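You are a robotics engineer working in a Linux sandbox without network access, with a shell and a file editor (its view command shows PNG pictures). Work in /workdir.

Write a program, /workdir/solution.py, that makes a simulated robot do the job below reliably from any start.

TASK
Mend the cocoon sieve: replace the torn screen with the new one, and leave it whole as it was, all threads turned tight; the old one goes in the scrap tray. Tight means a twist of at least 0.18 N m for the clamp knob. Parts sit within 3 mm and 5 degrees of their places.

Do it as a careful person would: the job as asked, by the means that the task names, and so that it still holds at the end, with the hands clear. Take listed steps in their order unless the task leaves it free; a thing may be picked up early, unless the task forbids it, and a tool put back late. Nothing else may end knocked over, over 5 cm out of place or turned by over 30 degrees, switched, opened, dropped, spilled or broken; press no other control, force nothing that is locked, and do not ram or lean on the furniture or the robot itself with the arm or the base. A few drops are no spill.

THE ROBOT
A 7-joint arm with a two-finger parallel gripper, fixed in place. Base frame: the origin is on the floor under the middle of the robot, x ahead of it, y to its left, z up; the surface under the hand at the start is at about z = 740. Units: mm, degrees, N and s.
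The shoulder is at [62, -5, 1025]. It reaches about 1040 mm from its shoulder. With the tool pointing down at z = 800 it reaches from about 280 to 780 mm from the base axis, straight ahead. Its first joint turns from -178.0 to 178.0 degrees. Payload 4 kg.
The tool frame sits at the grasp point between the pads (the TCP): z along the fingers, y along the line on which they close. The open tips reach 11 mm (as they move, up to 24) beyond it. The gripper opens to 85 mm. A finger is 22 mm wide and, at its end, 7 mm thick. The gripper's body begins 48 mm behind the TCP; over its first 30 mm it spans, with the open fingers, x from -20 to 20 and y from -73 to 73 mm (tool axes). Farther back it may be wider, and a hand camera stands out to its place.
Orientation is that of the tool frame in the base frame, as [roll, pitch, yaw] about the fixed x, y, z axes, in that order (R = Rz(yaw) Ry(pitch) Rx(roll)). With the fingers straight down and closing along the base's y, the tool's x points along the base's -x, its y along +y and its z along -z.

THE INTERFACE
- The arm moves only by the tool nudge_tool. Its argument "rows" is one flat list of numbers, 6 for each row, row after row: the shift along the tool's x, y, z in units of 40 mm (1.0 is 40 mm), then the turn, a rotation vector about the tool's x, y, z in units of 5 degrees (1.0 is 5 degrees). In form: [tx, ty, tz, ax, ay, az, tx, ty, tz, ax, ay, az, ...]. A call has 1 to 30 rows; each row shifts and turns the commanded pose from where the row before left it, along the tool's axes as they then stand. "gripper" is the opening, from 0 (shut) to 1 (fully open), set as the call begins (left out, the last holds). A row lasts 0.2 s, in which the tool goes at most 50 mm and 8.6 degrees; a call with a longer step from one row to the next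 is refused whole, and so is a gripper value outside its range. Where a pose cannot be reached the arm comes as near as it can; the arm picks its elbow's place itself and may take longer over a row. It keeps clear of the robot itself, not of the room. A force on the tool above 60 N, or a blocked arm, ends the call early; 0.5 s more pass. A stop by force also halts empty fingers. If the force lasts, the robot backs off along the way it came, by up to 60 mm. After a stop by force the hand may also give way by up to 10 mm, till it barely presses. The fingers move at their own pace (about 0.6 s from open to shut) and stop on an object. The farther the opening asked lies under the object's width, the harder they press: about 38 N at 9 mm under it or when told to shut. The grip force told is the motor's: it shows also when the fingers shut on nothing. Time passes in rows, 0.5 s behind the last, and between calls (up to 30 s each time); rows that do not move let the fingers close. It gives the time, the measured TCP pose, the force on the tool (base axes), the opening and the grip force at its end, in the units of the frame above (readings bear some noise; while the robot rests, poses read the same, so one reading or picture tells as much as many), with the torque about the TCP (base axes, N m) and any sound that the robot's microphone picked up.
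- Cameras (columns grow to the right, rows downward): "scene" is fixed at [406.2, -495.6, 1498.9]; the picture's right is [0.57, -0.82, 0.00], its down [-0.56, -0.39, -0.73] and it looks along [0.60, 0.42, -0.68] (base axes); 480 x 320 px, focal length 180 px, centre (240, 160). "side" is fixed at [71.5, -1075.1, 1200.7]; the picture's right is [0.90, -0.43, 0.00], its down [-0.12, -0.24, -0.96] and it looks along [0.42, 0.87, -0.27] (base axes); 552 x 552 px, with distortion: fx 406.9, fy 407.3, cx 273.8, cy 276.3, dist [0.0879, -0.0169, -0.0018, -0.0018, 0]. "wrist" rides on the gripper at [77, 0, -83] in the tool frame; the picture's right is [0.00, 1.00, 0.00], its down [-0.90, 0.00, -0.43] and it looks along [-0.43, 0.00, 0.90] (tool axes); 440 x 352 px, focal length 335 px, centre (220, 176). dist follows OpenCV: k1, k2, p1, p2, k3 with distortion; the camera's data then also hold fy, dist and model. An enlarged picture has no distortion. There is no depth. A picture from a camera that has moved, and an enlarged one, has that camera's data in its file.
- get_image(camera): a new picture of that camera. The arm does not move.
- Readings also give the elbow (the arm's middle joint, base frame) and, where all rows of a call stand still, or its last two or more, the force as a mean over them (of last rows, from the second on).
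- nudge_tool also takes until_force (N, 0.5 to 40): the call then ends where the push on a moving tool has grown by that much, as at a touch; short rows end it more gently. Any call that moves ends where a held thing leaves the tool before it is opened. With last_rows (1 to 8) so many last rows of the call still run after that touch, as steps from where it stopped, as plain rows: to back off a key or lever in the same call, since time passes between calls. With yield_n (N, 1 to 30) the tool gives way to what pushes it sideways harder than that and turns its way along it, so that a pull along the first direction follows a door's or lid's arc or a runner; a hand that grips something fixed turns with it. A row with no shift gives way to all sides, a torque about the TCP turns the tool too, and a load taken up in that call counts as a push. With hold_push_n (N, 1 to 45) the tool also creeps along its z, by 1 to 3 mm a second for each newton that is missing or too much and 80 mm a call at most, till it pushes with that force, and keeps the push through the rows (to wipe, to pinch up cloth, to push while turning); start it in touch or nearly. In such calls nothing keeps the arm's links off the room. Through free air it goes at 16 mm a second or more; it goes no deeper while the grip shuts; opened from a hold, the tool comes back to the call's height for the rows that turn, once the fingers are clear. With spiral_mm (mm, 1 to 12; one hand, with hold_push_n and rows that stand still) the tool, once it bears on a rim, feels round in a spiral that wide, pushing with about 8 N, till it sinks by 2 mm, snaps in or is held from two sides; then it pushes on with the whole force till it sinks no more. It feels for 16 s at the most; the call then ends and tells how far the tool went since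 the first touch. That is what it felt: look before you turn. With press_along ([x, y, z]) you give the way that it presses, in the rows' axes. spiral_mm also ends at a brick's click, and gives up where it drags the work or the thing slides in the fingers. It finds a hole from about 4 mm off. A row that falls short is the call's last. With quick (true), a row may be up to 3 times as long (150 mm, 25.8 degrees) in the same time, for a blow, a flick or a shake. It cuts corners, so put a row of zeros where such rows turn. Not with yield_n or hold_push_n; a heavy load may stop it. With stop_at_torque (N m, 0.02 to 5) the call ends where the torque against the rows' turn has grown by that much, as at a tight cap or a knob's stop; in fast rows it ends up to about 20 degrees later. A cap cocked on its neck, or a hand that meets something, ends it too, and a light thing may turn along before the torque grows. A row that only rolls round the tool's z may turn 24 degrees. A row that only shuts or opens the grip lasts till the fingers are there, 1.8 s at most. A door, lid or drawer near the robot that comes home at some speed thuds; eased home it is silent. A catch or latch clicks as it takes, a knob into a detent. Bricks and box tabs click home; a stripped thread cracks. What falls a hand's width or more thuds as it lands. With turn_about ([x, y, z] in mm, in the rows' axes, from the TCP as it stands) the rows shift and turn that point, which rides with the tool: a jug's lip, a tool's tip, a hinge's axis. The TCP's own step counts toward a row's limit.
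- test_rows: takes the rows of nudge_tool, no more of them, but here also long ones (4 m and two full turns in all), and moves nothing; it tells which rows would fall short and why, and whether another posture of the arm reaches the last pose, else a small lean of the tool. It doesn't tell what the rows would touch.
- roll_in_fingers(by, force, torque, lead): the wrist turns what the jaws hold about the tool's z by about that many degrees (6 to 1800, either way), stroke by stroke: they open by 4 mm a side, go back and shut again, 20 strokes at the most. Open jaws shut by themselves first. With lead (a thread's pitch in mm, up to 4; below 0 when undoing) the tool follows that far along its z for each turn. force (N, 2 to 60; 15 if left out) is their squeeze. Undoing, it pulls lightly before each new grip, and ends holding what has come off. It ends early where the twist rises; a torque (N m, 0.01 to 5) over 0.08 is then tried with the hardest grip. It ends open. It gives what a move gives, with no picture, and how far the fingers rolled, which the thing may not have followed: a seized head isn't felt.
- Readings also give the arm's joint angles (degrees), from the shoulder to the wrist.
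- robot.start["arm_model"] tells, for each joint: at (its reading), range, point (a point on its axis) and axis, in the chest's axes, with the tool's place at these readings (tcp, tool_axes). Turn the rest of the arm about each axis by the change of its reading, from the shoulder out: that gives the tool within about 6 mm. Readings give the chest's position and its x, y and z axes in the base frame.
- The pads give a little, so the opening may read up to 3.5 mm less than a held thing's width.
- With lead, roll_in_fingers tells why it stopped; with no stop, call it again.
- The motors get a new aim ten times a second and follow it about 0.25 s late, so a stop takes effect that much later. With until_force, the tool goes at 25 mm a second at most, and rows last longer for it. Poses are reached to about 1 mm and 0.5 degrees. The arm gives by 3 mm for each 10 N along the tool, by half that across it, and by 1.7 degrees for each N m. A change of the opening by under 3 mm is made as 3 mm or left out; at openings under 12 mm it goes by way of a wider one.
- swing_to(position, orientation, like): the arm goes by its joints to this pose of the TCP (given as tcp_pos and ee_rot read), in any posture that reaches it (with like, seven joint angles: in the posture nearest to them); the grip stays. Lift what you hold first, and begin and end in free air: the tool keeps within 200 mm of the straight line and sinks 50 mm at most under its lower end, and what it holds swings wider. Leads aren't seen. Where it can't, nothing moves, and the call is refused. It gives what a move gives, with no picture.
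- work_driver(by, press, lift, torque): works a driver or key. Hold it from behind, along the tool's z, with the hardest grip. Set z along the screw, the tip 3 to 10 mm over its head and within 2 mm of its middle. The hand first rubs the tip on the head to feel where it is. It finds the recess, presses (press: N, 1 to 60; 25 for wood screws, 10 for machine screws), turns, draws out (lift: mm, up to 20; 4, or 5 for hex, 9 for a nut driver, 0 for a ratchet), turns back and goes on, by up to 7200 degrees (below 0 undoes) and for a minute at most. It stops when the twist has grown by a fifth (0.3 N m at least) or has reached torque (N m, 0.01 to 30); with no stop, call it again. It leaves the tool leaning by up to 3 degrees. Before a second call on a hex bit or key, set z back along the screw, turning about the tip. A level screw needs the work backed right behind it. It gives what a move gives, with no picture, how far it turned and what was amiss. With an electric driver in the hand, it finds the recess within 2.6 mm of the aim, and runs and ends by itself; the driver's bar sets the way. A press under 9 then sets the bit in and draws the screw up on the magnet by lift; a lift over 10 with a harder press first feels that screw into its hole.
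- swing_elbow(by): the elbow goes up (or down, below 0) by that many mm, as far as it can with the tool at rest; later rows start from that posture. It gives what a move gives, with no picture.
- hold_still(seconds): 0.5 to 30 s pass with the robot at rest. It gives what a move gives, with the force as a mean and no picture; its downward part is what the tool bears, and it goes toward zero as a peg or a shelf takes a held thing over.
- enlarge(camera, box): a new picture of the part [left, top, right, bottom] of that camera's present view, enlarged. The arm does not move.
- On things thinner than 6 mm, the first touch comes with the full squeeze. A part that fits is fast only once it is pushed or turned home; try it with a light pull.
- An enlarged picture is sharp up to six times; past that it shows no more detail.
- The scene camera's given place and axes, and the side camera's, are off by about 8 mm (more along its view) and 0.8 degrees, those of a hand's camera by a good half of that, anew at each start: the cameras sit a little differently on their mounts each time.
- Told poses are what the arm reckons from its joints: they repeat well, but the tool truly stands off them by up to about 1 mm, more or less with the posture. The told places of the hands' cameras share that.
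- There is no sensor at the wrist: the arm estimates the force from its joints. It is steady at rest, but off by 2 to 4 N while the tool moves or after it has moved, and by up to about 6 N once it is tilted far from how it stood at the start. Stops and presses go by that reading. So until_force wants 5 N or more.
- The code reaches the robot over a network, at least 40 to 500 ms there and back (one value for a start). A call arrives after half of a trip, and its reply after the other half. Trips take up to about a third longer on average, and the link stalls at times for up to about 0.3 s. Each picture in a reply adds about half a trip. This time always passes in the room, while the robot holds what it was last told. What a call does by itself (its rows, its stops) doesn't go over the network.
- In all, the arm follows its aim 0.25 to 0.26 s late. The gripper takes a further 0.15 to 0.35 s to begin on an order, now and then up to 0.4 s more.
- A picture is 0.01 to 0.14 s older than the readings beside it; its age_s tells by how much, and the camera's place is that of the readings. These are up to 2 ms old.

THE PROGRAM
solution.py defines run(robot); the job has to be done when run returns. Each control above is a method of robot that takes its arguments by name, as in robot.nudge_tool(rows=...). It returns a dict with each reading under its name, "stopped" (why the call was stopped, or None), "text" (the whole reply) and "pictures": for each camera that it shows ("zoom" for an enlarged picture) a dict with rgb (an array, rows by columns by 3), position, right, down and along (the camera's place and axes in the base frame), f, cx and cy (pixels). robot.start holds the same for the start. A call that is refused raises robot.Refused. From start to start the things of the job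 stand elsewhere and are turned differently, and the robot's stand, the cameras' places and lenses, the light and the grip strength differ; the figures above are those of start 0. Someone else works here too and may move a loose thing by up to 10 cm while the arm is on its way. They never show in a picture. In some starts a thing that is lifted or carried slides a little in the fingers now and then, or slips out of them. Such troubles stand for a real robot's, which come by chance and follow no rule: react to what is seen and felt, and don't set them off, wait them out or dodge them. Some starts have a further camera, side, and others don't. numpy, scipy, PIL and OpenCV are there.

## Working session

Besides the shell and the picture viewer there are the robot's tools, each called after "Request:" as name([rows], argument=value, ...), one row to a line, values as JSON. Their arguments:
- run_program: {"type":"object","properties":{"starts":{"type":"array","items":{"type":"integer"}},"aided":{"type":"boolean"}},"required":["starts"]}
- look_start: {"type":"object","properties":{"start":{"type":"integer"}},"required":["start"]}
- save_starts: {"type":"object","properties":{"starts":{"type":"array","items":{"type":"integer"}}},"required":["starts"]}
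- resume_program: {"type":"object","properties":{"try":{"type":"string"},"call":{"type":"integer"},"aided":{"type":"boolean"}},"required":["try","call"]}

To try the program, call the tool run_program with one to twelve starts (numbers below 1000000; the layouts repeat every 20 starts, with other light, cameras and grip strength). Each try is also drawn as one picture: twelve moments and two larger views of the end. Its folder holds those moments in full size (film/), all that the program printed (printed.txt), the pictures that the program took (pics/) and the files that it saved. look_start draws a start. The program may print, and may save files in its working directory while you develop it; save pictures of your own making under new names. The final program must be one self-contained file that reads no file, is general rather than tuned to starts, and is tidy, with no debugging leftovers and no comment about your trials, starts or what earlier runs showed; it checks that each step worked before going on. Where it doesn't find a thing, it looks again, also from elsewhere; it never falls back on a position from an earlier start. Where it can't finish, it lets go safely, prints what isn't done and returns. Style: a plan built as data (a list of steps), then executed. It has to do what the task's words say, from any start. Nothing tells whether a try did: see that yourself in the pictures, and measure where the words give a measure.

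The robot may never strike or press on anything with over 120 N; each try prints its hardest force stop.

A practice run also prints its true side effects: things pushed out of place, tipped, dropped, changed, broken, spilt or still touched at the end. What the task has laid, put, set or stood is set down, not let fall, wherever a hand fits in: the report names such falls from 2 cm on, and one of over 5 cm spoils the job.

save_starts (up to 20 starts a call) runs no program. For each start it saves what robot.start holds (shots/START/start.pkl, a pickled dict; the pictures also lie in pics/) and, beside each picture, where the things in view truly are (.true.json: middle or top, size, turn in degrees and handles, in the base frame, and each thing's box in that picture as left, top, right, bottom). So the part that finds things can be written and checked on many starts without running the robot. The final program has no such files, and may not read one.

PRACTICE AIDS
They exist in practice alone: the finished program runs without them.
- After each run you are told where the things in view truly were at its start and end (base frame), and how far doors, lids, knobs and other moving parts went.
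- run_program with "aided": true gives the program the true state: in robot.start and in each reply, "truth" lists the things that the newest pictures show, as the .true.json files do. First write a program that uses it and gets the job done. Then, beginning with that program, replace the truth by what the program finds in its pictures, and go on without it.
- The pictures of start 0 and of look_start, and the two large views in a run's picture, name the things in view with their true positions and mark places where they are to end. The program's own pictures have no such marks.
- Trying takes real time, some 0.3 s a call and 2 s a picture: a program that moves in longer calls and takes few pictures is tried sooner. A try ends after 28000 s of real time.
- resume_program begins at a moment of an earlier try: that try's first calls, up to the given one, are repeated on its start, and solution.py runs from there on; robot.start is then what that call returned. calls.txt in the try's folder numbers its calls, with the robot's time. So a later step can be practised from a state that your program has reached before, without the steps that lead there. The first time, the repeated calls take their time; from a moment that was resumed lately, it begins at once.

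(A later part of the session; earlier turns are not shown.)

```bash
cd /workdir && cat src/d_arm.py src/e_grasp.py src/f_bench.py
```

```text
# ---------------------------------------------------------------- moving

DOWN = turn("x", 180)       # fingers down, with the camera toward the heading


def hand(position, heading, lean=0.0):
    """A pose of the tool. A lean swings the finger tips toward the camera's side."""
    return flat(*position, heading) @ DOWN @ turn("y", lean)


def heading_of(tool):
    return np.degrees(np.arctan2(tool[0, 1], -tool[1, 1]))


class Arm:
    """Moves the tool to poses of the base frame."""

    def __init__(self, robot):
        self.robot = robot
        self.take_in(robot.start)
        model = robot.start["arm_model"]
        base, shoulder, _, elbow, _, wrist, _ = np.array(model["point"])
        self.shoulder = np.r_[base[:2], shoulder[2]] + robot.start["chest position"]
        upper, lower, bend = norm(elbow - shoulder), norm(wrist - elbow), np.radians(model["range"][3][1])
        self.stretched, self.folded = upper + lower, np.hypot(upper + lower * np.cos(bend), lower * np.sin(bend))
        self.hand_length = norm(model["tcp"] - wrist)

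    def take_in(self, reading):
        self.reading, self.opening = reading, reading["width"]
        self.pose = shift(*reading["tcp_pos"]) @ turn("xyz", reading["ee_rot"])

    @property
    def twist(self):
        """How far the upper arm is turned from the posture with the elbow over the shoulder."""
        return abs(self.reading["joint angles"][2])

    def polar(self, point):
        """Distance and bearing of a point from the first joint's axis."""
        x, y = point[:2] - self.shoulder[:2]
        return np.hypot(x, y), np.degrees(np.arctan2(y, x))

    def point(self, distance, bearing, height):
        return carry(flat(*self.shoulder[:2], height, bearing), [distance, 0, 0])

    def wrist_roll(self, tool):
        """The last joint's angle at this pose, with the elbow up."""
        return wrap(heading_of(tool) - self.polar(tool[:3, 3])[1])

    def leeway(self, tool):
        """How far the wrist can still go out from the shoulder, and in toward it."""
        wrist = carry(tool, [0, 0, -self.hand_length])
        reach = norm(wrist - self.shoulder)
        return self.stretched - reach, min(reach - self.folded, self.polar(wrist)[0] - 130)

    def call(self, name, **arguments):
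        try:
            self.take_in(getattr(self.robot, name)(**arguments))
        except self.robot.Refused as refusal:
            raise Trouble(f"the arm refused a move ({refusal})") from None
        return self.reading["stopped"]

    def way(self, goals, step):
        """Poses from here through the goals, round the base and within the range of the wrist."""
        stations = []
        for tool in (self.pose, *goals):
            upright = hand(tool[:3, 3], heading_of(tool))
            stations.append(np.r_[self.polar(tool[:3, 3]), tool[2, 3], self.wrist_roll(tool),
                                  change_of(inv(upright) @ tool)[3:]])
        here, last_joint = stations[0], self.reading["joint angles"][6]
        here[3] = last_joint + wrap(here[3] - last_joint)
        poses = [self.pose]
        for station in stations[1:]:
            change = station - here
            if abs(wrap(change[3])) < 10:
                change[3] = wrap(change[3])
            length = norm([change[0], np.radians(change[1]) * max(here[0], station[0]), change[2]])
            count = int(max(1, np.ceil(length / step), np.ceil(norm([change[1] + change[3], *change[4:]]) / 8)))
            poses += [hand(self.point(*at[:3]), at[1] + at[3]) @ nudged(np.r_[0, 0, 0, at[4:]])
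                      for at in here + np.linspace(0, 1, count + 1)[1:, None] * change]
            here = here + change
        return poses

    def send(self, steps, **options):
        """Run steps of the tool, in mm and degrees. Returns why the arm stopped early, if it did."""
        rows = np.array(steps, float) / [40, 40, 40, 5, 5, 5]
        for first in range(0, len(rows), 30):
            if stopped := self.call("nudge_tool", rows=rows[first:first + 30].ravel().tolist(), **options):
                return stopped
        return None

    def try_go(self, *goals, step=40.0, **options):
        at, *poses = self.way(goals, step)
        steps = []
        for pose in poses:      # the arm takes tenths, so what is rounded off goes into the next step
            steps.append(np.round(change_of(inv(at) @ pose), 1))
            at = at @ nudged(steps[-1])
        return self.send(steps, **options)

    def go(self, *goals, **options):
        if stopped := self.try_go(*goals, **options):
            raise Trouble(f"the arm was stopped ({stopped})")
        if norm(self.pose[:3, 3] - goals[-1][:3, 3]) > 6:
            raise Trouble("the arm fell short of its goal")

    def feel(self, goal, step=3.0, force=6.0, **options):
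        """Go slowly until something is met. Returns how much of the way was left."""
        met = self.try_go(goal, step=step, until_force=force, **options)
        return norm(self.pose[:3, 3] - goal[:3, 3]) if met else 0.0

    def drag(self, goal):
        """Go against a drag, making up for what the arm gives, and then ease off. Returns whether the way was free."""
        lead = np.eye(4)
        for _ in range(6):
            if self.try_go(goal, step=5, until_force=25):
                return False
            lead = lead @ inv(self.pose) @ goal
            if norm((goal - self.pose)[:3, 3]) < 0.8:
                break
        self.try_go(self.pose @ inv(lead), step=5)
        return True

    def centre(self, aim, reach):
        """Nudge the tool to each side of where it was last sent, then set it in the middle of the room that it had.

        Returns that pose and the room's width.
        """
        ends = []
        for step in np.array([(0, 1), (0, -2), (1, 1), (-2, 0)]) * reach:
            count = int(np.ceil(norm(step) / 1.2))
            self.send([np.r_[step / count, 0, 0, 0, 0]] * count)
            ends.append(carry(inv(aim), self.pose[:3, 3])[:2])
        middle = (np.max(ends, 0) + np.min(ends, 0)) / 2
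        self.send([np.r_[middle + [reach, 0], 0, 0, 0, 0]])
        return aim @ shift(*middle), np.ptp(ends, axis=0).max()

    def raised(self, tool, height):
        """The pose lifted to this height, and moved in or out if it were beyond reach there."""
        tool = shift(0, 0, max(0.0, height - tool[2, 3])) @ tool
        bearing = self.polar(tool[:3, 3])[1]
        outward = self.point(5, bearing, 0) - self.point(0, bearing, 0)
        for _ in range(60):
            out, back = self.leeway(tool)
            if min(out, back) < 6:
                tool = shift(*np.sign(out - back) * outward) @ tool
        return tool

    def travel(self, goal, height, **options):
        """Go up to this height, across, and down to the goal."""
        up, over = self.raised(self.pose, height), self.raised(goal, height)
        straight = norm(up - over) < 45 and norm(up[:3, :3] - over[:3, :3]) < 0.1
        needed = [] if straight else [one for one, end in ((up, self.pose), (over, goal)) if norm(one - end) > 3]
        self.go(*needed, goal, **options)

    def straighten(self, height):
        """Rise to this height, with the elbow over the shoulder. A held part keeps its tilt, or the arm would refuse."""
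        self.go(self.raised(self.pose, height - 150))
        bearing = float(self.polar(self.pose[:3, 3])[1])
        for orientation, roll in (([180, -17, bearing], 0), (self.reading["ee_rot"], float(self.wrist_roll(self.pose)))):
            with suppress(Trouble):
                self.call("swing_to", position=self.point(430, bearing, height).tolist(),
                          orientation=list(orientation), like=[bearing, 5, 0, 72, 0, 86, roll])
                return

    def roll(self, angle):
        """Turn the upright tool clockwise. Returns the twist that it then meets."""
        self.send([[0, 0, 0, 0, 0, angle]])
        return self.reading["moment"][2]

    def grip(self, opening):
        self.send([np.zeros(6)], gripper=opening / 85)
        return self.opening


# ---------------------------------------------------------------- grasps

LEANS = 0, 20, 40, 55, 65


def hand_points(opening):
    """Points all over the outside of the gripper, its camera and the wrist, in the tool's frame."""
    gap = opening / 2
    boxes = [(-11, 11, gap + 8, 0, 24), (-16, 16, gap + 26, -25, 0), (-20, 20, gap + 34, -60, -25), (55, 105, 25, -115, -60)]
    drums = [(46, height) for height in range(-190, -60, 25)] + [(50, height) for height in range(-350, -220, 40)]
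    return np.vstack([grid(np.linspace(back, front, 3), np.linspace(-side, side, 5), np.linspace(top, end, 4))
                      .reshape(-1, 3) for back, front, side, top, end in boxes]
                     + [np.c_[circle(0, radius, 16)[:, :2], np.full(16, height)] for radius, height in drums])


@dataclass(frozen=True, eq=False)
class Grasp:
    tool: np.ndarray        # the tool's pose in the part's frame
    thickness: float
    lean: float = 0.0

    @property
    def opening(self):
        return self.thickness + 16

    @property
    def hover(self):
        """Where the tool looks at the part from, far enough back to see a screen's end."""
        return shift(0, 0, 70) @ self.tool @ shift(-90 if self.thickness == WALL and not self.lean else 0)

    @cached_property
    def sweep(self):
        """The middle of the grip, and points of the hand on its way there from that look, in the part's frame."""
        points = np.vstack([[0, 0, tip_reach(self.thickness)], hand_points(self.opening)])
        return np.vstack([carry(tool, points) for tool in (self.tool, (self.tool + self.hover) / 2, self.hover)])


def grasp_at(x, y, depth, heading, thickness, lean):
    """A pinch whose finger tips reach this deep under the top face, at x and y."""
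    reach, slant = tip_reach(thickness), np.radians(lean)
    tips = hand([x, y, 11 * abs(np.sin(slant)) - depth], heading, lean)
    return Grasp(tips @ shift(0, 0, -reach), thickness, lean)


def wall_grasps(lean=0.0, along=18.0):
    """Pinches of a long wall. The camera then sees the nearer lug."""
    return [grasp_at(end * along, side * (BODY_Y - WALL / 2), 13.0, 90 - 90 * end, WALL, lean)
            for end in (1, -1) for side in (1, -1)]


def lug_grasps(lean):
    """Pinches of a lug and the short wall behind it."""
    thickness = LUG_X - BODY_X + WALL
    return [grasp_at(end * (LUG_X - thickness / 2), side * 8 * np.sin(np.radians(lean)), 13.5, side * 90, thickness, lean)
            for end in (1, -1) for side in (1, -1)]


def knob_grasp(heading, lean=0.0):
    return grasp_at(0, 0, 11.0, heading, 2 * KNOB_R, lean)


def grasps_of(part, leaning=False):
    if part in KNOBS:       # a knob that lies close to the sieve is taken with the camera leaning away from it
        leans = LEANS + (-20, -30) if leaning else (0,)
        return [knob_grasp(heading, lean) for heading in range(0, 360, 15) for lean in leans]
    return [grasp for lean in (LEANS if leaning else (0,)) for grasp in wall_grasps(lean) + (lug_grasps(lean) if lean else [])]


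# ---------------------------------------------------------------- the bench

PLACES = grid(np.arange(150.0, 1150.0, 3.0), np.arange(-900.0, 600.0, 3.0))
ALL_YAWS = np.arange(0.0, 180.0, 3.0)
# distance, bearing, height and lean of the tool for a look over the whole table, and for a second one
SURVEYS = ([(430, bearing, 480, 17) for bearing in (36, 2, -32, -66)]
           + [(560, bearing, 470, 29) for bearing in (-58, -32, -6, 20)],
           [(620, bearing, 430, 36) for bearing in (33, 7, -19, -45)]
           + [(440, bearing, 380, 10) for bearing in (-70, -45, -20, 5, 30)])
# how far a pose may be off, in its six ways
LEVEL = np.array([5, 5, 0.15, 0.02, 0.02, 3])
UNSURE = np.array([6, 6, 6, 0.5, 0.5, 3])
CLEAR = 205.0           # height over the table at which the hand and its load pass over everything
HIGH = 480.0            # and at which the arm can swing freely


def footprint(pose, half, margin):
    local = carry(inv(pose), np.dstack([PLACES, np.zeros(PLACES.shape[:2])]))
    return (abs(local[..., 0]) < half[0] + margin) & (abs(local[..., 1]) < half[1] + margin)


def distances(places, pose):
    return norm(places - pose[:2, 3], axis=-1)


def apart(pose, other):
    """How far the holes of a screen would move between two poses."""
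    holes = [[STUD_X, 0, 0], [-STUD_X, 0, 0]]
    return norm((carry(pose, holes) - carry(other, holes))[:, :2], axis=1).max()


def same_way(pose, like):
    """The parts look the same end for end: of the two poses, the one that is turned like the other."""
    return pose @ turn("z", 180) if pose[:3, 0] @ like[:3, 0] < 0 else pose


class Bench:
    """What is known of the table and the things on it, and the looks that keep it true."""

    def __init__(self, robot):
        self.robot, self.arm, self.eye = robot, Arm(robot), Eye()
        self.table = TABLE
        self.pan = self.home = None                 # the pan's pose at the height of the table, and where it belongs
        self.fitted = [*SCREENS, *KNOBS]            # what is on the studs
        self.loose = {NEW: None, TRAY: None}        # the poses of everything else
        self.bare = None                            # where the table showed bare
        self.held = self.grasp = self.in_hand = None

    @property
    def top(self):
        """The uppermost layer of the sieve."""
        return max([PAN, *(part for part in self.fitted if part not in KNOBS)], key=seat_height)

    def seat(self, part):
        """A part's pose in the finished sieve."""
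        along = STUD_X * (1 - 2 * KNOBS.index(part)) if part in KNOBS else 0
        return self.pan @ shift(along, 0, seat_height(part))

    def place_of(self, part):
        return self.loose[part] if part in self.loose else self.seat(part)

    def note(self, part, pose):
        if part in self.loose:
            self.loose[part] = flat(*pose[:3, 3], yaw_of(pose))
        else:
            self.pan = same_way(flat(*pose[:2, 3], self.table, yaw_of(pose)), np.eye(4) if self.pan is None else self.pan)

    def travel(self, goal, **options):
        if self.arm.twist > 110:
            self.arm.straighten(self.table + HIGH)
        self.arm.travel(self.arm.raised(goal, 0), self.table + CLEAR, **options)

    def look(self):
        """Take a picture. It tells the tool's pose more finely than the readings do."""
        view = View(self.eye, self.robot.get_image(camera="wrist")["pictures"]["wrist"], self.arm.opening)
        self.arm.pose = view.tool
        return view

    def sight(self, part, views, guess, radius=20, give=LEVEL):
        """The part's pose if it shows within the radius of the guess, else None."""
        axis = np.arange(-radius - norm(part.half) - 8, radius + norm(part.half) + 8, 2.0)
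        places = grid(guess[0, 3] + axis, guess[1, 3] + axis)
        yaws = yaw_of(guess) + (np.zeros(1) if part in KNOBS else np.arange(-12, 13, 3))
        pose, _ = self.eye.spot(part, views, guess[2, 3], places, yaws, 1.0 * (distances(places, guess) > radius))
        pose, agreement = self.eye.fit(part, views, pose, give * [1, 1, 1, 1, 1, part not in KNOBS])
        return pose if agreement > 0.55 else None

    def locate(self, part, radius=20):
        """See from here just where a part is."""
        view = self.look()
        if self.held:
            view.cover_part(self.held, view.tool @ self.in_hand)
        pose = self.sight(part, [view], self.place_of(part), radius)
        if pose is None:
            raise Trouble(f"the {part.name} is not where it should be")
        self.note(part, pose)
        return self.place_of(part)

    def overlook(self, part):
        """See from high above just where a large thing is."""
        distance, bearing = self.arm.polar(self.place_of(part)[:3, 3])
        near = np.clip(distance - 35, 380, 620)
        lean = 25.5 + np.degrees(np.arctan2(distance - 35 - near, 400))
        self.travel(hand(self.arm.point(near, bearing, self.table + 320), bearing, lean), gripper=1.0)
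        return self.locate(part)

    # ---- the whole table

    def sweep(self, stations):
        views = []
        for distance, bearing, height, lean in stations:
            self.travel(hand(self.arm.point(distance, bearing, self.table + height), bearing, lean), gripper=1.0)
            views.append(self.look())
        return views

    def survey(self):
        """Look over the table and find everything, each thing nearest to where it last was."""
        mark = KNOB_PAIR if set(KNOBS) <= set(self.fitted) else self.top if self.fitted else PLATE
        self.arm.straighten(self.table + HIGH)
        views = []
        for stations in SURVEYS:
            views += self.sweep(stations)
            if self.bare is None:
                rgb, known = self.eye.plan_view(views, lambda view: view.rgb, PLACES, self.table)
                middle = distances(PLACES, shift(*self.arm.point(500, -20, 0))) < 280
                self.eye.table_colour = np.median(rgb[known & middle], 0).astype(np.float32)
            found, missing = {}, []
            for part, last in {mark: self.pan, **self.loose}.items():
                penalty = 0.0 if last is None else distances(PLACES, last) / 1000
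                for other, pose in found.items():
                    if other.half == part.half or part in KNOBS and other is mark:
                        penalty = penalty + footprint(pose, other.half, 0)
                height = self.table + (seat_height(mark) if part is mark else part.height)
                pose, score = self.eye.spot(part, views, height, PLACES, [0] if part in KNOBS else ALL_YAWS, penalty)
                if score < part.least_score:
                    missing.append(part.name)
                else:
                    found[part] = pose if last is None else same_way(pose, last)
            if not missing:
                break
        before = self.pan
        for part, pose in found.items():
            self.note(part, pose)
        if self.home is not None and norm((self.pan - before)[:2, 3]) > 25:     # someone else has moved the sieve
            self.home = self.pan @ inv(before) @ self.home
        self.map_table(views)
        if missing:
            raise Trouble("not found: " + ", ".join(missing))

    def map_table(self, views):
        """Mark where the table is bare: even, of its own colour, and all of a piece."""
        colours, known = self.eye.plan_view(views, View.colours, PLACES, self.table)
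        colours = cv2.GaussianBlur(colours.astype(np.float32), (0, 0), 1.0)
        light = np.maximum(colours.mean(-1), 0.01)
        even = norm(np.gradient(light), axis=0) < 0.06
        grey = np.ptp(colours, axis=-1) < 0.16 * light
        bare = (known & even & grey & (light > 0.6) & (light < 1.35)).astype(np.uint8)
        _, pieces, sizes, _ = cv2.connectedComponentsWithStats(bare, connectivity=4)
        self.bare = pieces == 1 + np.argmax(sizes[1:, cv2.CC_STAT_AREA])

    def touch_table(self):
        """Feel how high the table is."""
        grasp = knob_grasp(self.arm.polar(self.pan[:3, 3])[1] - yaw_of(self.pan))
        tool = self.find_room(KNOBS[0], grasp, self.pan) @ grasp.tool
        tool[2, 3] = self.table + tip_reach(0)
        self.travel(shift(0, 0, 40) @ tool, gripper=0.0)
        if not self.arm.feel(shift(0, 0, 4) @ tool, step=4) and not self.arm.feel(shift(0, 0, -25) @ tool, step=1):
            raise Trouble("the table was not felt")
        rise = shift(0, 0, self.arm.pose[2, 3] - tool[2, 3])
        self.table += rise[2, 3]
        self.pan = rise @ self.pan
        self.loose = {part: rise @ pose for part, pose in self.loose.items()}

    def calibrate(self):
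        """Look at the sieve from all round to learn how the camera sits on the hand."""
        views, top = [], self.seat(FRAME)
        bearing = self.arm.polar(top[:3, 3])[1]
        for roll, aside, height in ((-135, 50, 155), (-135, -50, 110), (-45, -50, 155), (-45, 50, 110),
                                    (45, 50, 155), (45, -50, 110), (135, -50, 155), (135, 50, 110)):
            self.travel(hand(top[:3, 3] + [0, 0, height], bearing + roll) @ shift(0.4 * height - 55, aside), gripper=1.0)
            views.append(self.look())
        for radius, give, needed in ((30, UNSURE, 4), (6, LEVEL, 6)):
            poses = {view: self.sight(FRAME, [view], top, radius, give) for view in views}
            poses = {view: pose for view, pose in poses.items() if pose is not None}
            if len(poses) < needed:
                raise Trouble("the clamp frame does not show from enough sides")
            top = self.eye.calibrate(list(poses), list(poses.values()), top[2, 3])
        self.note(FRAME, top)
        self.home = self.pan

    # ---- choosing

    def things(self):
        return {KNOB_PAIR: self.seat(KNOB_PAIR), **self.loose}

    def strain(self, pose, grasp, margin=6):
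        """How awkward a grasp is with the part at this pose; infinite if the hand cannot reach it or would hit something."""
        tool = pose @ grasp.tool
        spare, roll = min(np.multiply(self.arm.leeway(tool), (1, 2))), abs(self.arm.wrist_roll(tool))
        if spare < 8 + margin:
            return np.inf
        for thing, place in self.things().items():
            local, boxes = carry(inv(place) @ pose, grasp.sweep)[:, None], np.add(thing.boxes, margin)
            over = np.all(abs(local[..., :2]) < boxes[:, :2], -1)
            if not over[0].any() and np.any(over & (local[..., 2] < boxes[:, 2])):
                return np.inf
        return max(0, 90 - spare) + max(0, roll - 80) / 2 + 4 * max(0, roll - 150) + abs(grasp.lean)

    def best_grasp(self, grasps, *poses):
        """The grasp that is easiest at all of these poses, or None, and its strain."""
        strains = [sum(self.strain(pose, grasp) for pose in poses) for grasp in grasps]
        least = min(strains, default=np.inf)
        return grasps[np.argmin(strains)] if least < np.inf else None, least

    def taken(self, things, margin):
        return np.any([footprint(pose, thing.half, margin) for thing, pose in things.items()], 0)

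    def find_room(self, part, grasp, near, kept=()):
        """A bare place close to a pose, where the part can be laid down in this grasp and picked up again."""
        square = np.dstack([grid(*[np.arange(-150.0, 151.0, 3.0)] * 2), np.zeros((101, 101))])
        choices = []
        for margin, extra in ((22, 0), (12, 500)):
            taken = (~self.bare | self.taken(self.things() | dict(kept), 0.7 * margin)).astype(np.float32)
            for swing in np.arange(-180, 180, 15):
                yaw = yaw_of(near) + swing
                shape = np.all(abs(carry(turn("z", -yaw), square))[..., :2] < np.add(part.half, (10, margin)), -1)
                places = PLACES[::4, ::4][cv2.filter2D(taken, -1, shape.astype(np.float32))[::4, ::4] < 0.5]
                choices += [(way + abs(swing) + extra, *place, yaw) for way, place in zip(distances(places, near), places)]
        best = np.inf, None
        for cost, x, y, yaw in sorted(choices):
            if cost > best[0]:
                break
            pose = flat(x, y, self.table + part.height, yaw)
            cost += 3 * self.strain(pose, grasp, 18)
            if grasp.lean and cost < best[0]:
                cost += 3 * self.best_grasp(grasps_of(part), pose, self.seat(part))[1]
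            if cost < best[0]:
                best = cost, pose
        if best[1] is None:
            raise Trouble(f"there is no room for the {part.name}")
        return best[1]
```

```bash
cd /workdir && cat src/g_job.py; cat dev/build.py; cat dev/tail.py
```

```text
# ---------------------------------------------------------------- the job

PITCH, THREAD = 1.0, 6.0                    # a knob's pitch, and the length that it runs on its stud
SNUG, TIGHT, FIRM = 0.2, 0.26, 0.33         # N m as read: a knob is on its seat, is tight, needs no more
UNDO, DO_UP = -60, 60                       # the wrist's roll at which a stroke begins
TRIES = 6


class Job(Bench):
    """The steps of the repair. Each takes up the work from wherever a mishap left it."""

    # ---- gripping and letting go

    def reach_for(self, part, tool):
        """From above a part, lower the open fingers round it."""
        self.arm.go(shift(0, 0, 20) @ tool, step=25)
        if self.arm.feel(tool) > 3:
            raise Trouble(f"the fingers met something on the way to the {part.name}")

    def clasp(self, part, grasp):
        if abs(self.arm.grip(0) - grasp.thickness) > 4:
            raise Trouble(f"the fingers missed the {part.name}")
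        self.held, self.grasp, self.in_hand = part, grasp, inv(grasp.tool)

    def check_grip(self):
        if self.arm.opening < self.grasp.thickness - 4:
            raise Trouble(f"the {self.held.name} has left the fingers")

    def look_over(self, part, grasp, radius=20):
        """Hover over a grasp and see just where the part is."""
        self.travel(self.place_of(part) @ grasp.hover, gripper=grasp.opening / 85)
        return self.locate(part, radius)

    def take(self, part, grasp):
        """Go to a part, see where it is and grip it."""
        if grasp is None:
            raise Trouble(f"the {part.name} is out of reach")
        tool = self.look_over(part, grasp) @ grasp.tool
        self.reach_for(part, tool)
        self.clasp(part, grasp)
        self.in_hand = shift(*carry(inv(self.arm.pose), tool[:3, 3]) * [1, 0, 1]) @ inv(grasp.tool)

    def lift(self, height):
        part = self.held
        if self.arm.feel(shift(0, 0, height) @ self.arm.pose, step=5, force=8):
            raise Trouble(f"the {part.name} does not lift")
        if part in self.fitted:
            self.fitted.remove(part)
        self.loose.pop(part, None)

    def check_hold(self):
        """See just how the held part sits in the fingers."""
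        part, view = self.held, self.look()
        give = np.array([4, 0.3, 0.5, 0, 0, 0] if part in KNOBS else [4, 0.5, 3, 0.02, 0.1, 0.3])
        pose, agreement = max((self.eye.fit(part, [view], view.tool @ self.in_hand, give, spans)
                               for spans in ((4, 2, 1.5), (16, 8, 4, 2, 1.5))), key=lambda fit: fit[1])
        if agreement < 0.5 or norm((pose - view.tool @ self.in_hand)[:3, 3]) > 2.5:
            raise Trouble(f"the {part.name} has slid in the fingers")
        self.in_hand = inv(view.tool) @ pose

    def let_go(self):
        self.arm.grip(self.grasp.opening)
        self.held = None
        self.arm.try_go(shift(0, 0, 30) @ self.arm.pose, step=15)

    def set_down(self, pose):
        """Lower the held part to this pose, till what is under it takes its weight."""
        part, tool = self.held, pose @ inv(self.in_hand)
        self.travel(shift(0, 0, 45) @ tool)
        near = shift(0, 0, 3) @ tool        # a screen that hangs askew touches early, and swings level under a push
        if self.arm.feel(near, step=5) > 8 and self.arm.feel(near, force=18) > 18:
            raise Trouble(f"something is in the way of the {part.name}")
        if not self.arm.reading["stopped"]:
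            self.arm.feel(shift(0, 0, -1.5) @ tool, step=1, force=5)
        self.loose[part] = pose
        self.let_go()
        self.look_over(part, self.grasp)

    def park(self):
        """Lay the held part on the table. A knob leaves the large places to the screens that come after it."""
        kept = {}
        if self.held in KNOBS and TORN in self.fitted:
            for part in (FRAME, YELLOW, GREEN):
                grasp, _ = self.best_grasp(wall_grasps(), self.seat(part))
                kept[part] = self.find_room(part, grasp, self.seat(part), kept)
        self.set_down(self.find_room(self.held, self.grasp, self.arm.pose @ self.in_hand, kept))

    def pick_up(self, part, *goals, leaning=False):
        """Take a part from the table, in a grasp that will also do at its goal."""
        self.take(part, self.best_grasp(grasps_of(part, leaning), self.loose[part], *goals)[0])
        self.lift(30)

    def fetch(self, part):
        """Move a part to where the upright hand can take it, unless it lies so already."""
        if self.best_grasp(grasps_of(part), self.loose[part], self.seat(part))[0] is None:
            self.pick_up(part, leaning=True)
            self.park()

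    # ---- the sieve as a whole

    def slide_sieve(self, goal):
        """Slide the closed sieve along the table to this pose."""
        if np.any([footprint(shift(*share * (goal - self.pan)[:3, 3]) @ self.pan, PAN.half, 0) & self.taken(self.loose, 0)
                   for share in np.linspace(0.25, 1, 4)]):
            raise Trouble("something lies in the sieve's way")
        move = goal @ inv(self.pan)
        grasps = [grasp for grasp in wall_grasps() if min(self.arm.leeway(move @ self.seat(FRAME) @ grasp.tool)) > 10]
        self.take(FRAME, self.best_grasp(grasps, self.seat(FRAME))[0])
        self.held = None
        free = self.arm.drag(goal @ inv(self.pan) @ self.arm.pose)
        self.note(FRAME, self.arm.pose @ self.in_hand)
        self.let_go()
        self.look_over(FRAME, self.grasp)
        if not free:
            raise Trouble("the sieve does not slide")

    def draw_in(self):
        """Draw the sieve nearer if the hand cannot stand upright over both knobs."""
        inward = self.arm.point(-1, self.arm.polar(self.pan[:3, 3])[1], 0) - self.arm.point(0, 0, 0)
        shifts = [shift(*length * inward) for length in range(0, 500, 5)]
        spare = np.array([min(self.arm.leeway(one @ self.seat(knob) @ knob_grasp(0).tool)[0] for knob in KNOBS)
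                          for one in shifts])
        if spare[0] < 28:
            self.slide_sieve(shifts[np.argmax(spare > 40)] @ self.pan)

    def put_back(self):
        """Slide the sieve back to where it stood, if the work has moved it."""
        self.look_over(FRAME, self.best_grasp(wall_grasps(), self.seat(FRAME))[0])
        for _ in range(3):
            if apart(self.pan, self.home) > 2:
                self.slide_sieve(self.home)
        if apart(self.pan, self.home) > 20:
            raise Trouble("the sieve is not back in its place")

    # ---- knobs

    def over_knob(self, knob, roll):
        """The tool's pose that grips a knob which is screwed home, with the wrist rolled so far."""
        seat = self.seat(knob)
        return seat @ knob_grasp(self.arm.polar(seat[:3, 3])[1] + roll - yaw_of(seat)).tool

    def gauge(self, knob, roll):
        """See a knob on its stud from two sides. Returns the tool's pose that grips it, and its height over its seat."""
        views, seat = [], self.seat(knob)
        for one in (roll - 180 * np.sign(roll), roll):
            self.travel(shift(0, 0, 54) @ self.over_knob(knob, one), gripper=(2 * KNOB_R + 16) / 85)
            views.append(self.look())
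        first = self.sight(knob, views[-1:], shift(0, 0, THREAD / 2) @ seat, give=LEVEL * [1, 1, 10, 0, 0, 0])
        pose, agreement = self.eye.fit(knob, views, seat if first is None else first, np.array([5, 5, 5, 0, 0, 0]), (14, 7, 3, 1.5))
        if agreement < 0.5:
            raise Trouble(f"the {knob.name} is not where it should be")
        offset = pose[:3, 3] - seat[:3, 3]
        return shift(*offset) @ self.over_knob(knob, roll), offset[2]

    def wind(self, knob, sense, **options):
        """Turn the gripped knob along its thread, stroke by stroke, till it comes off or is tight."""
        turned, lowest = 0.0, self.over_knob(knob, 0)[2, 3] + 2
        while not self.arm.call("roll_in_fingers", by=sense * 720, lead=sense * PITCH, **options):
            turned += max(abs(self.arm.reading["fingers rolled"]), 180)
            if turned > 360 * (THREAD + 3) / PITCH:
                raise Trouble(f"the {knob.name} does not follow its thread")
            x, y, z = self.arm.pose[:3, 3]      # keep the hand upright and its finger tips off the frame
            self.arm.go(hand([x, y, max(z, lowest)], heading_of(self.arm.pose)))
        self.check_grip()

    def unscrew(self, knob):
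        """Undo a knob till it comes off its stud, and lay it on the table."""
        if knob in self.loose:
            return
        self.draw_in()
        self.reach_for(knob, self.gauge(knob, UNDO)[0])
        self.clasp(knob, knob_grasp(0))
        self.wind(knob, -1, force=30)
        if self.arm.opening > self.grasp.thickness + 4:
            raise Trouble(f"the {knob.name} has not come off")
        self.arm.grip(0)
        self.lift(15)
        self.park()

    def set_on_stud(self, knob):
        """Bring a knob from the table to the start of its thread."""
        self.fetch(knob)
        self.pick_up(knob)
        self.in_hand = self.in_hand @ self.grasp.tool @ inv(knob_grasp(0).tool)
        self.grasp = knob_grasp(0)
        heading = heading_of(self.over_knob(knob, DO_UP))
        across = heading + wrap(yaw_of(self.pan) + 90 - heading, 180)      # so that both ends of the frame show
        self.travel(hand(self.seat(FRAME)[:3, 3] + [0, 0, 115], across))
        self.locate(FRAME)
        self.travel(shift(0, 0, STUD_PIN + 15) @ self.over_knob(knob, DO_UP))
        self.check_hold()
        start = shift(0, 0, THREAD) @ self.over_knob(knob, DO_UP) @ inv(self.in_hand @ self.grasp.tool)
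        self.arm.feel(shift(0, 0, 2) @ start, step=1.5)
        for search in ({}, {"spiral_mm": 3}):
            if self.arm.pose[2, 3] > start[2, 3] + 4:
                self.arm.send(np.zeros((5, 6)), hold_push_n=8, **search)
                self.arm.send([[0, 0, -2, 0, 0, 0]] * 2, until_force=12)
        aim, play = self.arm.centre(self.arm.pose, 2.5)
        if play > 3.5:
            raise Trouble(f"the {knob.name} does not go onto its stud")
        start[:2, 3] = aim[:2, 3]
        self.arm.feel(shift(0, 0, -1) @ start, step=1.5)
        self.fitted.append(knob)

    def screw_on(self, knob):
        """Run a knob down its stud till it is snug."""
        self.draw_in()
        if knob in self.fitted:
            self.reach_for(knob, self.gauge(knob, DO_UP)[0])
            self.clasp(knob, knob_grasp(0))
        else:
            self.set_on_stud(knob)
        self.wind(knob, 1, force=20, torque=SNUG)
        self.let_go()
        if self.gauge(knob, DO_UP)[1] > 1.5:
            raise Trouble(f"the {knob.name} is not home")

    def turn_home(self, knob):
        """Give a snug knob up to a sixth of a turn in small steps. Returns the twist that it bore, as read at rest."""
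        self.reach_for(knob, self.gauge(knob, -10)[0])
        idle, twists, borne = np.mean([self.arm.roll(-10) for _ in range(6)]), [], 0.0
        self.clasp(knob, knob_grasp(0))
        while len(twists) < 30 and borne < FIRM:
            twists.append(self.arm.roll(2) - idle)
            self.check_grip()
            borne = max(borne, sum(twists[-5:]) / 5)
        self.let_go()
        return borne

    def tighten(self, knob):
        """Tighten a knob. The other has to be on, or the screens would tip instead of being clamped."""
        for _ in range(3):
            if knob in self.fitted and self.turn_home(knob) > TIGHT:
                return
            self.screw_on(knob)
        raise Trouble(f"the {knob.name} does not come tight")

    # ---- screens

    def wiggle_down(self, tool, depth):
        """Sink in strokes to all sides through the pose at which a screen meets a step of the studs. Returns the aim."""
        strokes = [shift(*carry(turn("z", 157.5 * index), [2.5, 0, height])) @ tool
                   for index, height in enumerate(np.arange(1.0, -3.3, -0.35))]
        aim = shift(0, 0, -depth) @ tool
        for _ in range(3):
            self.arm.go(shift(0, 0, 3) @ tool, *strokes, aim, step=1.6, until_force=20)
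            if self.arm.pose[2, 3] < aim[2, 3] + 1:
                return aim
        raise Trouble(f"the {self.held.name} does not go onto the studs")

    def slip_on(self, part):
        """Wiggle the held screen onto the studs' pins, centre it on them by feel, and lower it onto its seat."""
        tips = shift(0, 0, STUD_TOP + part.height - seat_height(part))
        # The camera sees only one end, so touch the pins beside the holes first: that shows if the other has sagged.
        beside = tips @ self.seat(part) @ shift(0, -9 * np.sign(self.grasp.tool[1, 3])) @ inv(self.in_hand)
        self.travel(shift(0, 0, 30) @ beside)
        if self.arm.feel(beside, step=4) > 6:
            raise Trouble(f"the {part.name} has slid in the fingers")
        self.arm.go(shift(0, 0, 15) @ beside)
        self.check_hold()
        tool = self.seat(part) @ inv(self.in_hand)
        middle, play = self.arm.centre(self.wiggle_down(tips @ tool, 7), 3.5)
        if play > 4.3:
            raise Trouble(f"the {part.name} does not go onto the studs")
        tool[:2, 3] = middle[:2, 3]
        self.wiggle_down(shift(0, 0, -STUD_PIN) @ tips @ tool, 5)
        self.arm.feel(shift(0, 0, -1.5) @ tool, step=4, force=12)
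        high = (self.arm.pose - tool)[2, 3]     # it may be down all the same, if it has shifted in the fingers
        if high > 12 or high > 3 and self.sight(part, [self.look()], self.seat(part), 6) is None:
            raise Trouble(f"the {part.name} sticks on the studs")

    def take_off(self, part):
        self.take(part, self.best_grasp(wall_grasps(), self.seat(part))[0])
        self.lift(STUD_TOP + part.height - seat_height(part) + 8)

    def remove(self, part):
        """Lift the frame or a screen off the studs and lay it on the table."""
        if part in self.fitted:
            self.take_off(part)
            self.park()

    def scrap(self, part):
        """Lay a screen in the scrap tray."""
        def place(end=0):
            return self.loose[TRAY] @ flat(0, 0, TRAY_FLOOR + part.height - TRAY.height, end)

        def in_tray():
            return part in self.loose and np.all(abs(carry(inv(place()), self.loose[part][:3, 3])[:2]) < 30)

        self.overlook(TRAY)
        if in_tray():
            return
        if part in self.fitted:
            self.take_off(part)
            if min(self.strain(place(end), self.grasp) for end in (0, 180)) == np.inf:
                self.park()
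        if not self.held:
            self.pick_up(part, same_way(place(), self.loose[part]), leaning=True)
        self.set_down(min(place(0), place(180), key=lambda pose: self.strain(pose, self.grasp)))
        self.overlook(TRAY)
        if not in_tray():
            raise Trouble(f"the {part.name} is not in the tray")

    def put_on(self, part):
        """Lower a screen or the frame over the studs onto the sieve."""
        if part not in self.fitted:
            self.fetch(part)
            self.pick_up(part, self.seat(part))
            beside = self.seat(part) @ self.grasp.tool @ shift(5, 125 * np.sign(self.in_hand[1, 3]))
            self.travel(self.arm.raised(beside, self.table + CLEAR))     # where the camera sees the sieve past the screen
            self.check_hold()
            self.locate(self.top)
            self.slip_on(part)
            self.fitted.append(part)
            self.let_go()
        self.look_over(part, self.grasp)

    # ---- mishaps

    def seek(self, part, last):
        """Find out whether a part that was lost at this pose is on its studs. If not, it counts as loose."""
        seat, seen = self.seat(part), None
        off = norm((last - seat)[:2, 3])
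        with suppress(Trouble):
            if part in KNOBS and off < 80:      # it may have dragged the sieve along
                self.survey()
                self.gauge(part, 90)
                seen = seat
            elif off < 30:
                self.loose[part] = seat
                seen = self.look_over(part, self.grasp, 45)
        self.loose[part] = last if seen is None else seen
        if seen is not None and apart(seen, seat) < 10:
            del self.loose[part]
            self.fitted.append(part)
        elif seen is not None:                  # it lies on the sieve, beside the studs
            self.pick_up(part)
            self.park()

    def free_hand(self):
        """Lay down what the hand still holds, or find out whether what it lost lies on its seat."""
        part = self.held
        if part is None:
            if self.arm.reading["grasp_force"] > 1:
                self.arm.grip(min(self.arm.opening + 16, 85))
        elif abs(self.arm.grip(0) - self.grasp.thickness) > 4:
            last = self.arm.pose @ self.in_hand
            self.held = None
            self.fitted = [other for other in self.fitted if other is not part]
            self.loose.pop(part, None)
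            self.seek(part, last)
        elif part in self.fitted or part in self.loose:
            over = (self.arm.pose @ self.in_hand - self.place_of(part))[2, 3]
            self.arm.feel(shift(0, 0, -over - 1.5) @ self.arm.pose)
            self.let_go()
        elif self.arm.feel(self.arm.raised(self.arm.pose, self.table + CLEAR), step=5, force=20):
            raise Trouble(f"the {part.name} does not lift")
        else:
            self.park()

    def attempt(self, step, *parts):
        """Do a step. After a mishap, free the hand, look over the table and go at it again."""
        for count in range(TRIES):
            try:
                if count:
                    self.free_hand()
                    self.survey()
                elif self.arm.twist > 40:
                    self.arm.straighten(self.table + HIGH)
                step(self, *parts)
                return True
            except Trouble as trouble:
                print(f"Trouble: {trouble}.")
        return False

    def stand_clear(self):
        self.arm.go(self.arm.raised(self.arm.pose, self.table + CLEAR + 80))

    def give_up(self):
        """Put down what the hand holds, right under it if there is no better place, and stand clear."""
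        with suppress(Trouble):
            self.free_hand()
        with suppress(Trouble):
            if self.held:
                self.arm.feel(shift(0, 0, self.table - self.arm.pose[2, 3]) @ self.arm.pose, step=5)
                self.let_go()
            self.stand_clear()


PLAN = [
    (Job.survey,), (Job.touch_table,), (Job.calibrate,), (Job.draw_in,), (Job.fetch, NEW),
    (Job.unscrew, KNOBS[0]), (Job.unscrew, KNOBS[1]),
    (Job.remove, FRAME), (Job.remove, YELLOW), (Job.remove, GREEN), (Job.scrap, TORN),
    (Job.put_on, NEW), (Job.put_on, GREEN), (Job.put_on, YELLOW), (Job.put_on, FRAME),
    (Job.screw_on, KNOBS[0]), (Job.screw_on, KNOBS[1]), (Job.tighten, KNOBS[1]), (Job.tighten, KNOBS[0]),
    (Job.put_back,), (Job.stand_clear,),
]


def describe(step, *parts):
    return " ".join([step.__name__.replace("_", " "), *(part.name for part in parts)])


def run(robot):
    job = Job(robot)
    for index, step in enumerate(PLAN):
        if not job.attempt(*step):
            job.give_up()
            print("Not done:", ", ".join(describe(*left) for left in PLAN[index:]))
            return
    print("The sieve is mended.")
import sys,glob,pickle,base64,argparse
ap=argparse.ArgumentParser();ap.add_argument('--resume');ap.add_argument('--step',type=int);ap.add_argument('--last',type=int,default=999);ap.add_argument('--extra');ap.add_argument('--final',action='store_true')
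a=ap.parse_args()
src=''.join(open(f).read() for f in sorted(glob.glob('/workdir/src/*.py')))
if not a.final:
    res=None
    if a.resume:
        n,blob=pickle.load(open(f'/workdir/runs/{a.resume}/meta.pkl','rb'))['states'][a.step]
        res=(a.step,base64.b64encode(blob).decode());print('resume at call (within that try)',n)
    am=pickle.load(open('/workdir/shots/0/start.pkl','rb'))['arm_model']
    import numpy as np; src+='\nARM_MODEL='+repr({k:np.asarray(v).tolist() for k,v in am.items()})
    src+=f'\nRESUME={res!r}\nLAST={a.last}\n'+open('/workdir/dev/tail.py').read()
    if a.extra: src+=open(a.extra).read()
open('/workdir/solution.py','w').write(src);compile(src,'solution.py','exec')

# ================= development harness
import pickle, time as _time, traceback, base64, zlib, sys as _sys
np.set_printoptions(precision=2, suppress=True, linewidth=250)
PARTS = {p.name: p for p in (FRAME, YELLOW, GREEN, TORN, NEW, TRAY, PAN, KNOB_PAIR, *KNOBS)}
class _P(pickle.Pickler):
    def persistent_id(s, o):
        return o.name if isinstance(o, Part) else ('G', o.tool.tolist(), float(o.thickness), float(o.lean)) if isinstance(o, Grasp) else None
class _U(pickle.Unpickler):
    def persistent_load(s, n): return PARTS[n] if isinstance(n, str) else Grasp(np.array(n[1]), *n[2:])
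def _dump(o):
    import io; f = io.BytesIO(); _P(f).dump(o); return zlib.compress(f.getvalue())
def _load(b):
    import io; return _U(io.BytesIO(zlib.decompress(b))).load()
LOG = []
def log(*a):
    LOG.append(' '.join(str(x) for x in a))
def _callers():
    f = _sys._getframe(2); out = []
    while f:
        if isinstance(f.f_locals.get('self'), Job) and f.f_code.co_name not in ('g', 'attempt'): out.append(f.f_code.co_name)
        f = f.f_back
    return '<'.join(out[:4])
_ti = Exception.__init__
def _tinit(self, *a): _ti(self, *a); log('!!!! TROUBLE', *a)
Trouble.__init__ = _tinit
class Spy:
    def __init__(s, robot):
        s._r = robot; s.start = robot.start; s.Refused = robot.Refused; s.n = 0; s.meta = []; s.truth = {}; s.job = None
    def __getattr__(s, name):
        def call(**kw):
            r = getattr(s._r, name)(**kw); s.n += 1
            k = dict(kw)
            if 'rows' in k:
                rows = np.reshape(k.pop('rows'), (-1, 6)); k['n'] = len(rows); k['sum'] = (rows.sum(0) * [40, 40, 40, 5, 5, 5]).round(1).tolist()
            if 'gripper' in k: k['gripper'] = round(float(k['gripper']) * 85)
            k = {a: (round(float(b), 2) if isinstance(b, (float, np.floating)) else b) for a, b in k.items()}
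            if r.get('pictures'):
                j = s.job
                s.meta.append(dict(n=s.n, tag=_callers(), kw=kw, opening=j.arm.opening, truth=r.get('truth'), held=j.held.name if j.held else None, in_hand=j.in_hand, pan=j.pan, table=j.table, mount=j.eye.mount, colour=j.eye.table_colour, stack=[p.name for p in j.fitted], loose={p.name: v for p, v in j.loose.items()}))
                tr = []
                for t in r.get('truth') or []:
                    if 'centre' in t and any(w in t['name'] for w in ('screen', 'clamp', 'pan', 'tray')):
                        v = (t['name'], *t['centre'], t['yaw'], t.get('tilt'))
                        if v not in s.truth: s.truth[v] = 1; tr.append(' '.join(str(x) for x in v))
                log(f'#{s.n} pic{len(s.meta) - 1}', _callers(), k if name != 'get_image' else '', ('TRUTH ' + '; '.join(tr)) if tr else '')
            elif 'tcp_pos' in r:
                extra = [x[:160] for x in r['text'].split('\n') if not x.startswith(('time', 'tcp_pos', 'ee_rot', 'force:', 'moment', 'width', 'grasp_f', 'joint', 'elbow', 'chest', 'mean force', 'stopped in row'))]
                log(f'#{s.n} t{r["time"]}', _callers(), name if name != 'nudge_tool' else '', k, r['tcp_pos'], r['ee_rot'], 'F', r['force'], 'M', r['moment'], 'w', r['width'], 'J', [round(x) for x in r['joint angles']], ('STOP ' + r["stopped"][:200]) if r['stopped'] else '', extra or '')
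            else: log(f'#{s.n}', name, k, r['text'][:300])
            return r
        return call
def _wrap(cls, name, fmt):
    f = getattr(cls, name)
    def g(self, *a, **k):
        r = f(self, *a, **k); log('     ', name, fmt(self, a, r)); return r
    g.__name__ = name
    setattr(cls, name, g)
def _pp(p): return 'None' if p is None else f'{p[:3, 3]} yaw {yaw_of(p):.2f} tilt {change_of(inv(flat(0, 0, 0, yaw_of(p))) @ p)[3:5]}'
_wrap(Eye, 'fit', lambda s, a, r: f'{a[0].name} {_pp(r[0])} q {r[1]:.2f}')
_wrap(Eye, 'spot', lambda s, a, r: f'{a[0].name} {_pp(r[0])} s {r[1]:.2f}')
_wrap(Eye, 'calibrate', lambda s, a, r: f'{_pp(r)} mount {change_of(inv(MOUNT) @ s.mount)}')
_wrap(Job, 'check_hold', lambda s, a, r: f'slid {change_of(s.grasp.tool @ s.in_hand)}' if s.held else '')
_wrap(Job, 'gauge', lambda s, a, r: f'rise {r[1]:.2f}')
_wrap(Job, 'turn_home', lambda s, a, r: f'borne {r:.2f}')
_fp = Arm.centre
def _fpl(self, aim, *a):
    r = _fp(self, aim, *a); log('      centre', change_of(inv(aim) @ r[0])[:2], 'play', round(r[1], 1), 'res', change_of(inv(r[0]) @ self.pose)[:2]); return r
Arm.centre = _fpl
_go = Arm.try_go
def _tg(self, *goals, **k):
    r = _go(self, *goals, **k); e = self.pose[:3, 3] - goals[-1][:3, 3]
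    if 'slip_on' in _callers2(): log('      err', e, change_of(self.pose @ inv(goals[-1]))[3:])
    return r
def _callers2():
    f = _sys._getframe(1); out = []
    while f: out.append(f.f_code.co_name); f = f.f_back
    return out
Arm.try_go = _tg
SKIP = ('robot', 'arm', 'eye', 'survey_views')
def _state(job): return _dump(({k: v for k, v in vars(job).items() if k not in SKIP}, vars(job.eye)))
def _finish(spy, states):
    open('log.txt', 'w').write('\n'.join(LOG) + '\n')
    pickle.dump(dict(meta=spy.meta, states=states), open('meta.pkl', 'wb'))
def run(robot):
    if 'arm_model' not in robot.start: robot.start['arm_model'] = ARM_MODEL
    spy = Spy(robot); job = spy.job = Job(spy); states = {}; first = 0
    if RESUME:
        first, blob = RESUME; a, b = _load(base64.b64decode(blob)); vars(job).update(a); vars(job.eye).update(b)
    try:
        if 'experiment' in globals(): return experiment(job, first)
        for i, (step, *args) in enumerate(PLAN):
            if i < first: continue
            if i >= LAST: break
            states[i] = (spy.n, _state(job)); log(f'==== step {i} after call {spy.n}', step.__name__, [getattr(a, 'name', a) for a in args])
            if not job.attempt(step, *args): job.give_up(); raise Trouble('gave up at step %d' % i)
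            states[i + 1] = (spy.n, _state(job))
            if 'after' in globals(): after(job, i)
        print('DONE')
    except Exception as e:
        log(traceback.format_exc()); print('FAILED', repr(e)[:200])
    finally:
        _finish(spy, states)
```

```bash
cd /workdir && grep -n -B8 -A25 "fell short" runs/041_start210/log.txt | cut -c1-220
```

```text
231-      spot torn screen [618.37  53.6  764.93] yaw 79.58 tilt [0. 0.] s 0.42
232-      fit torn screen [617.69  53.5  765.27] yaw 79.74 tilt [-0.  0.] q 1.00
233-#151 t756.2 travel<overlook<scrap  {'gripper': 85, 'n': 13, 'sum': [79.2, -17.5, -200.0, -16.2, 25.2, 71.4]} [583.9, 49.5, 1057.6] [-179.9, -25.5, 5.6] F [-0.3, -0.7, -0.3] M [0.06, 0.02, 0.2] w 85.3 J [-22, 16, -36,
234-#152 pic33 look<locate<overlook<scrap  
235-      spot scrap tray [618.49  53.71 773.93] yaw 79.58 tilt [0. 0.] s 0.90
236-      fit scrap tray [617.78  53.32 773.67] yaw 79.56 tilt [0. 0.] q 1.00
237-==== step 11 after call 152 put_on ['new screen']
238-#153 t762.1 travel<look_over<take<pick_up  {'gripper': 24, 'n': 23, 'sum': [-488.3, 220.9, 136.4, 19.5, -25.7, -86.8]} [431.9, -605.9, 847.5] [-179.8, 0.2, 95.1] F [-0.3, 0.9, 1.1] M [-0.24, -0.27, 0.08] w 23.5 J [-6
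239:!!!! TROUBLE the arm fell short of its goal
240-#154 t764.2 survey  {'n': 6, 'sum': [66.4, -34.2, -221.9, 0.0, 0.0, 0.0]} [392.2, -541.3, 1068.0] [-179.8, 0.2, 95.1] F [1.0, 0.4, 1.0] M [0.05, 0.05, 0.34] w 23.5 J [-64, 56, -40, 17, 35, 110, 147]  
241-#155 t772.6 survey swing_to {'position': [285.0175901898047, -366.54747460765435, 1219.3], 'orientation': [180, -17, -58.47761764748768], 'like': [-58.47761764748768, 5, 0, 72, 0, 86, 0]} [285.0, -366.6, 1218.6] [-17
242-#156 t777.7 travel<sweep<survey  {'gripper': 85, 'n': 18, 'sum': [-29.8, -708.2, -9.2, 27.5, -0.2, -90.2]} [410.2, 251.9, 1219.8] [180.0, -16.9, 35.6] F [0.6, -0.5, -0.2] M [0.06, -0.06, 0.19] w 85.3 J [0, 8, -43, 71
243-#157 pic34 look<sweep<survey  
244-#158 t781.0 travel<sweep<survey  {'gripper': 85, 'n': 7, 'sum': [-10.5, 254.0, -3.1, -9.8, 0.0, 32.0]} [491.9, 16.1, 1220.2] [-179.8, -16.8, 2.1] F [-1.1, -0.8, 0.7] M [-0.01, -0.14, 0.11] w 85.3 J [-20, 6, -26, 71, 
245-#159 pic35 look<sweep<survey  
246-#160 t783.7 travel<sweep<survey  {'gripper': 85, 'n': 7, 'sum': [-11.7, 256.8, -3.3, -10.1, 0.3, 32.5]} [426.2, -228.5, 1220.2] [179.8, -17.3, -31.5] F [0.1, -0.8, -1.2] M [-0.06, -0.04, 0.36] w 85.3 J [-39, 5, -8, 7
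247-#161 pic36 look<sweep<survey  
248-#162 t787.0 travel<sweep<survey  {'gripper': 85, 'n': 7, 'sum': [-12.3, 255.4, -2.7, -10.0, -0.3, 32.8]} [237.3, -394.1, 1219.1] [-179.9, -16.9, -65.9] F [-1.0, 0.3, -0.3] M [0.02, -0.09, 0.26] w 85.3 J [-57, 5, 11, 
249-#163 pic37 look<sweep<survey  
250-#164 t789.8 travel<sweep<survey  {'gripper': 85, 'n': 4, 'sum': [115.1, -70.3, 56.5, 3.0, 12.1, -7.5]} [355.4, -475.8, 1210.3] [179.5, -29.0, -57.9] F [-0.2, -0.9, -0.9] M [0.06, -0.13, 0.32] w 85.3 J [-52, 14, 8, 68
251-#165 pic38 look<sweep<survey  
252-#166 t792.3 travel<sweep<survey  {'gripper': 85, 'n': 7, 'sum': [-6.7, -255.4, -3.9, 13.0, 0.1, -22.8]} [535.2, -296.6, 1208.9] [-180.0, -28.9, -31.6] F [-0.5, -1.0, 0.9] M [-0.01, -0.24, 0.33] w 85.3 J [-34, 14, -2,
253-#167 pic39 look<sweep<survey  
254-#168 t794.9 travel<sweep<survey  {'gripper': 85, 'n': 7, 'sum': [-5.7, -253.6, -3.2, 12.3, 0.1, -22.6]} [617.0, -58.0, 1209.6] [179.2, -29.2, -5.7] F [-0.6, -1.4, -0.7] M [0.18, -0.32, 0.2] w 85.3 J [-14, 14, -12, 68
255-#169 pic40 look<sweep<survey  
256-#170 t798.0 travel<sweep<survey  {'gripper': 85, 'n': 7, 'sum': [-6.0, -253.4, -5.6, 13.1, -0.1, -22.7]} [586.0, 190.6, 1210.8] [-179.7, -29.0, 20.3] F [-0.5, -0.7, 0.9] M [-0.22, -0.08, 0.11] w 85.3 J [3, 15, -24, 6
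257-#171 pic41 look<sweep<survey  
258-      spot sieve pan [ 543.  -288.   743.3] yaw 135.00 tilt [0. 0.] s 0.79
259-      spot scrap tray [618.   54.  774.3] yaw 78.00 tilt [0. 0.] s 0.93
260-      spot new screen [ 474.  -528.   761.3] yaw 96.00 tilt [0. 0.] s 0.88
261-      spot first clamp knob [ 654.  -228.   754.3] yaw 0.00 tilt [0. 0.] s 0.92
262-      spot second clamp knob [ 558.  -132.   754.3] yaw 0.00 tilt [0. 0.] s 0.90
263-      spot clamp frame [ 330.  -288.   755.3] yaw 135.00 tilt [0. 0.] s 0.81
264-      spot yellow screen [ 378.  -108.   761.3] yaw 135.00 tilt [0. 0.] s 0.89
```

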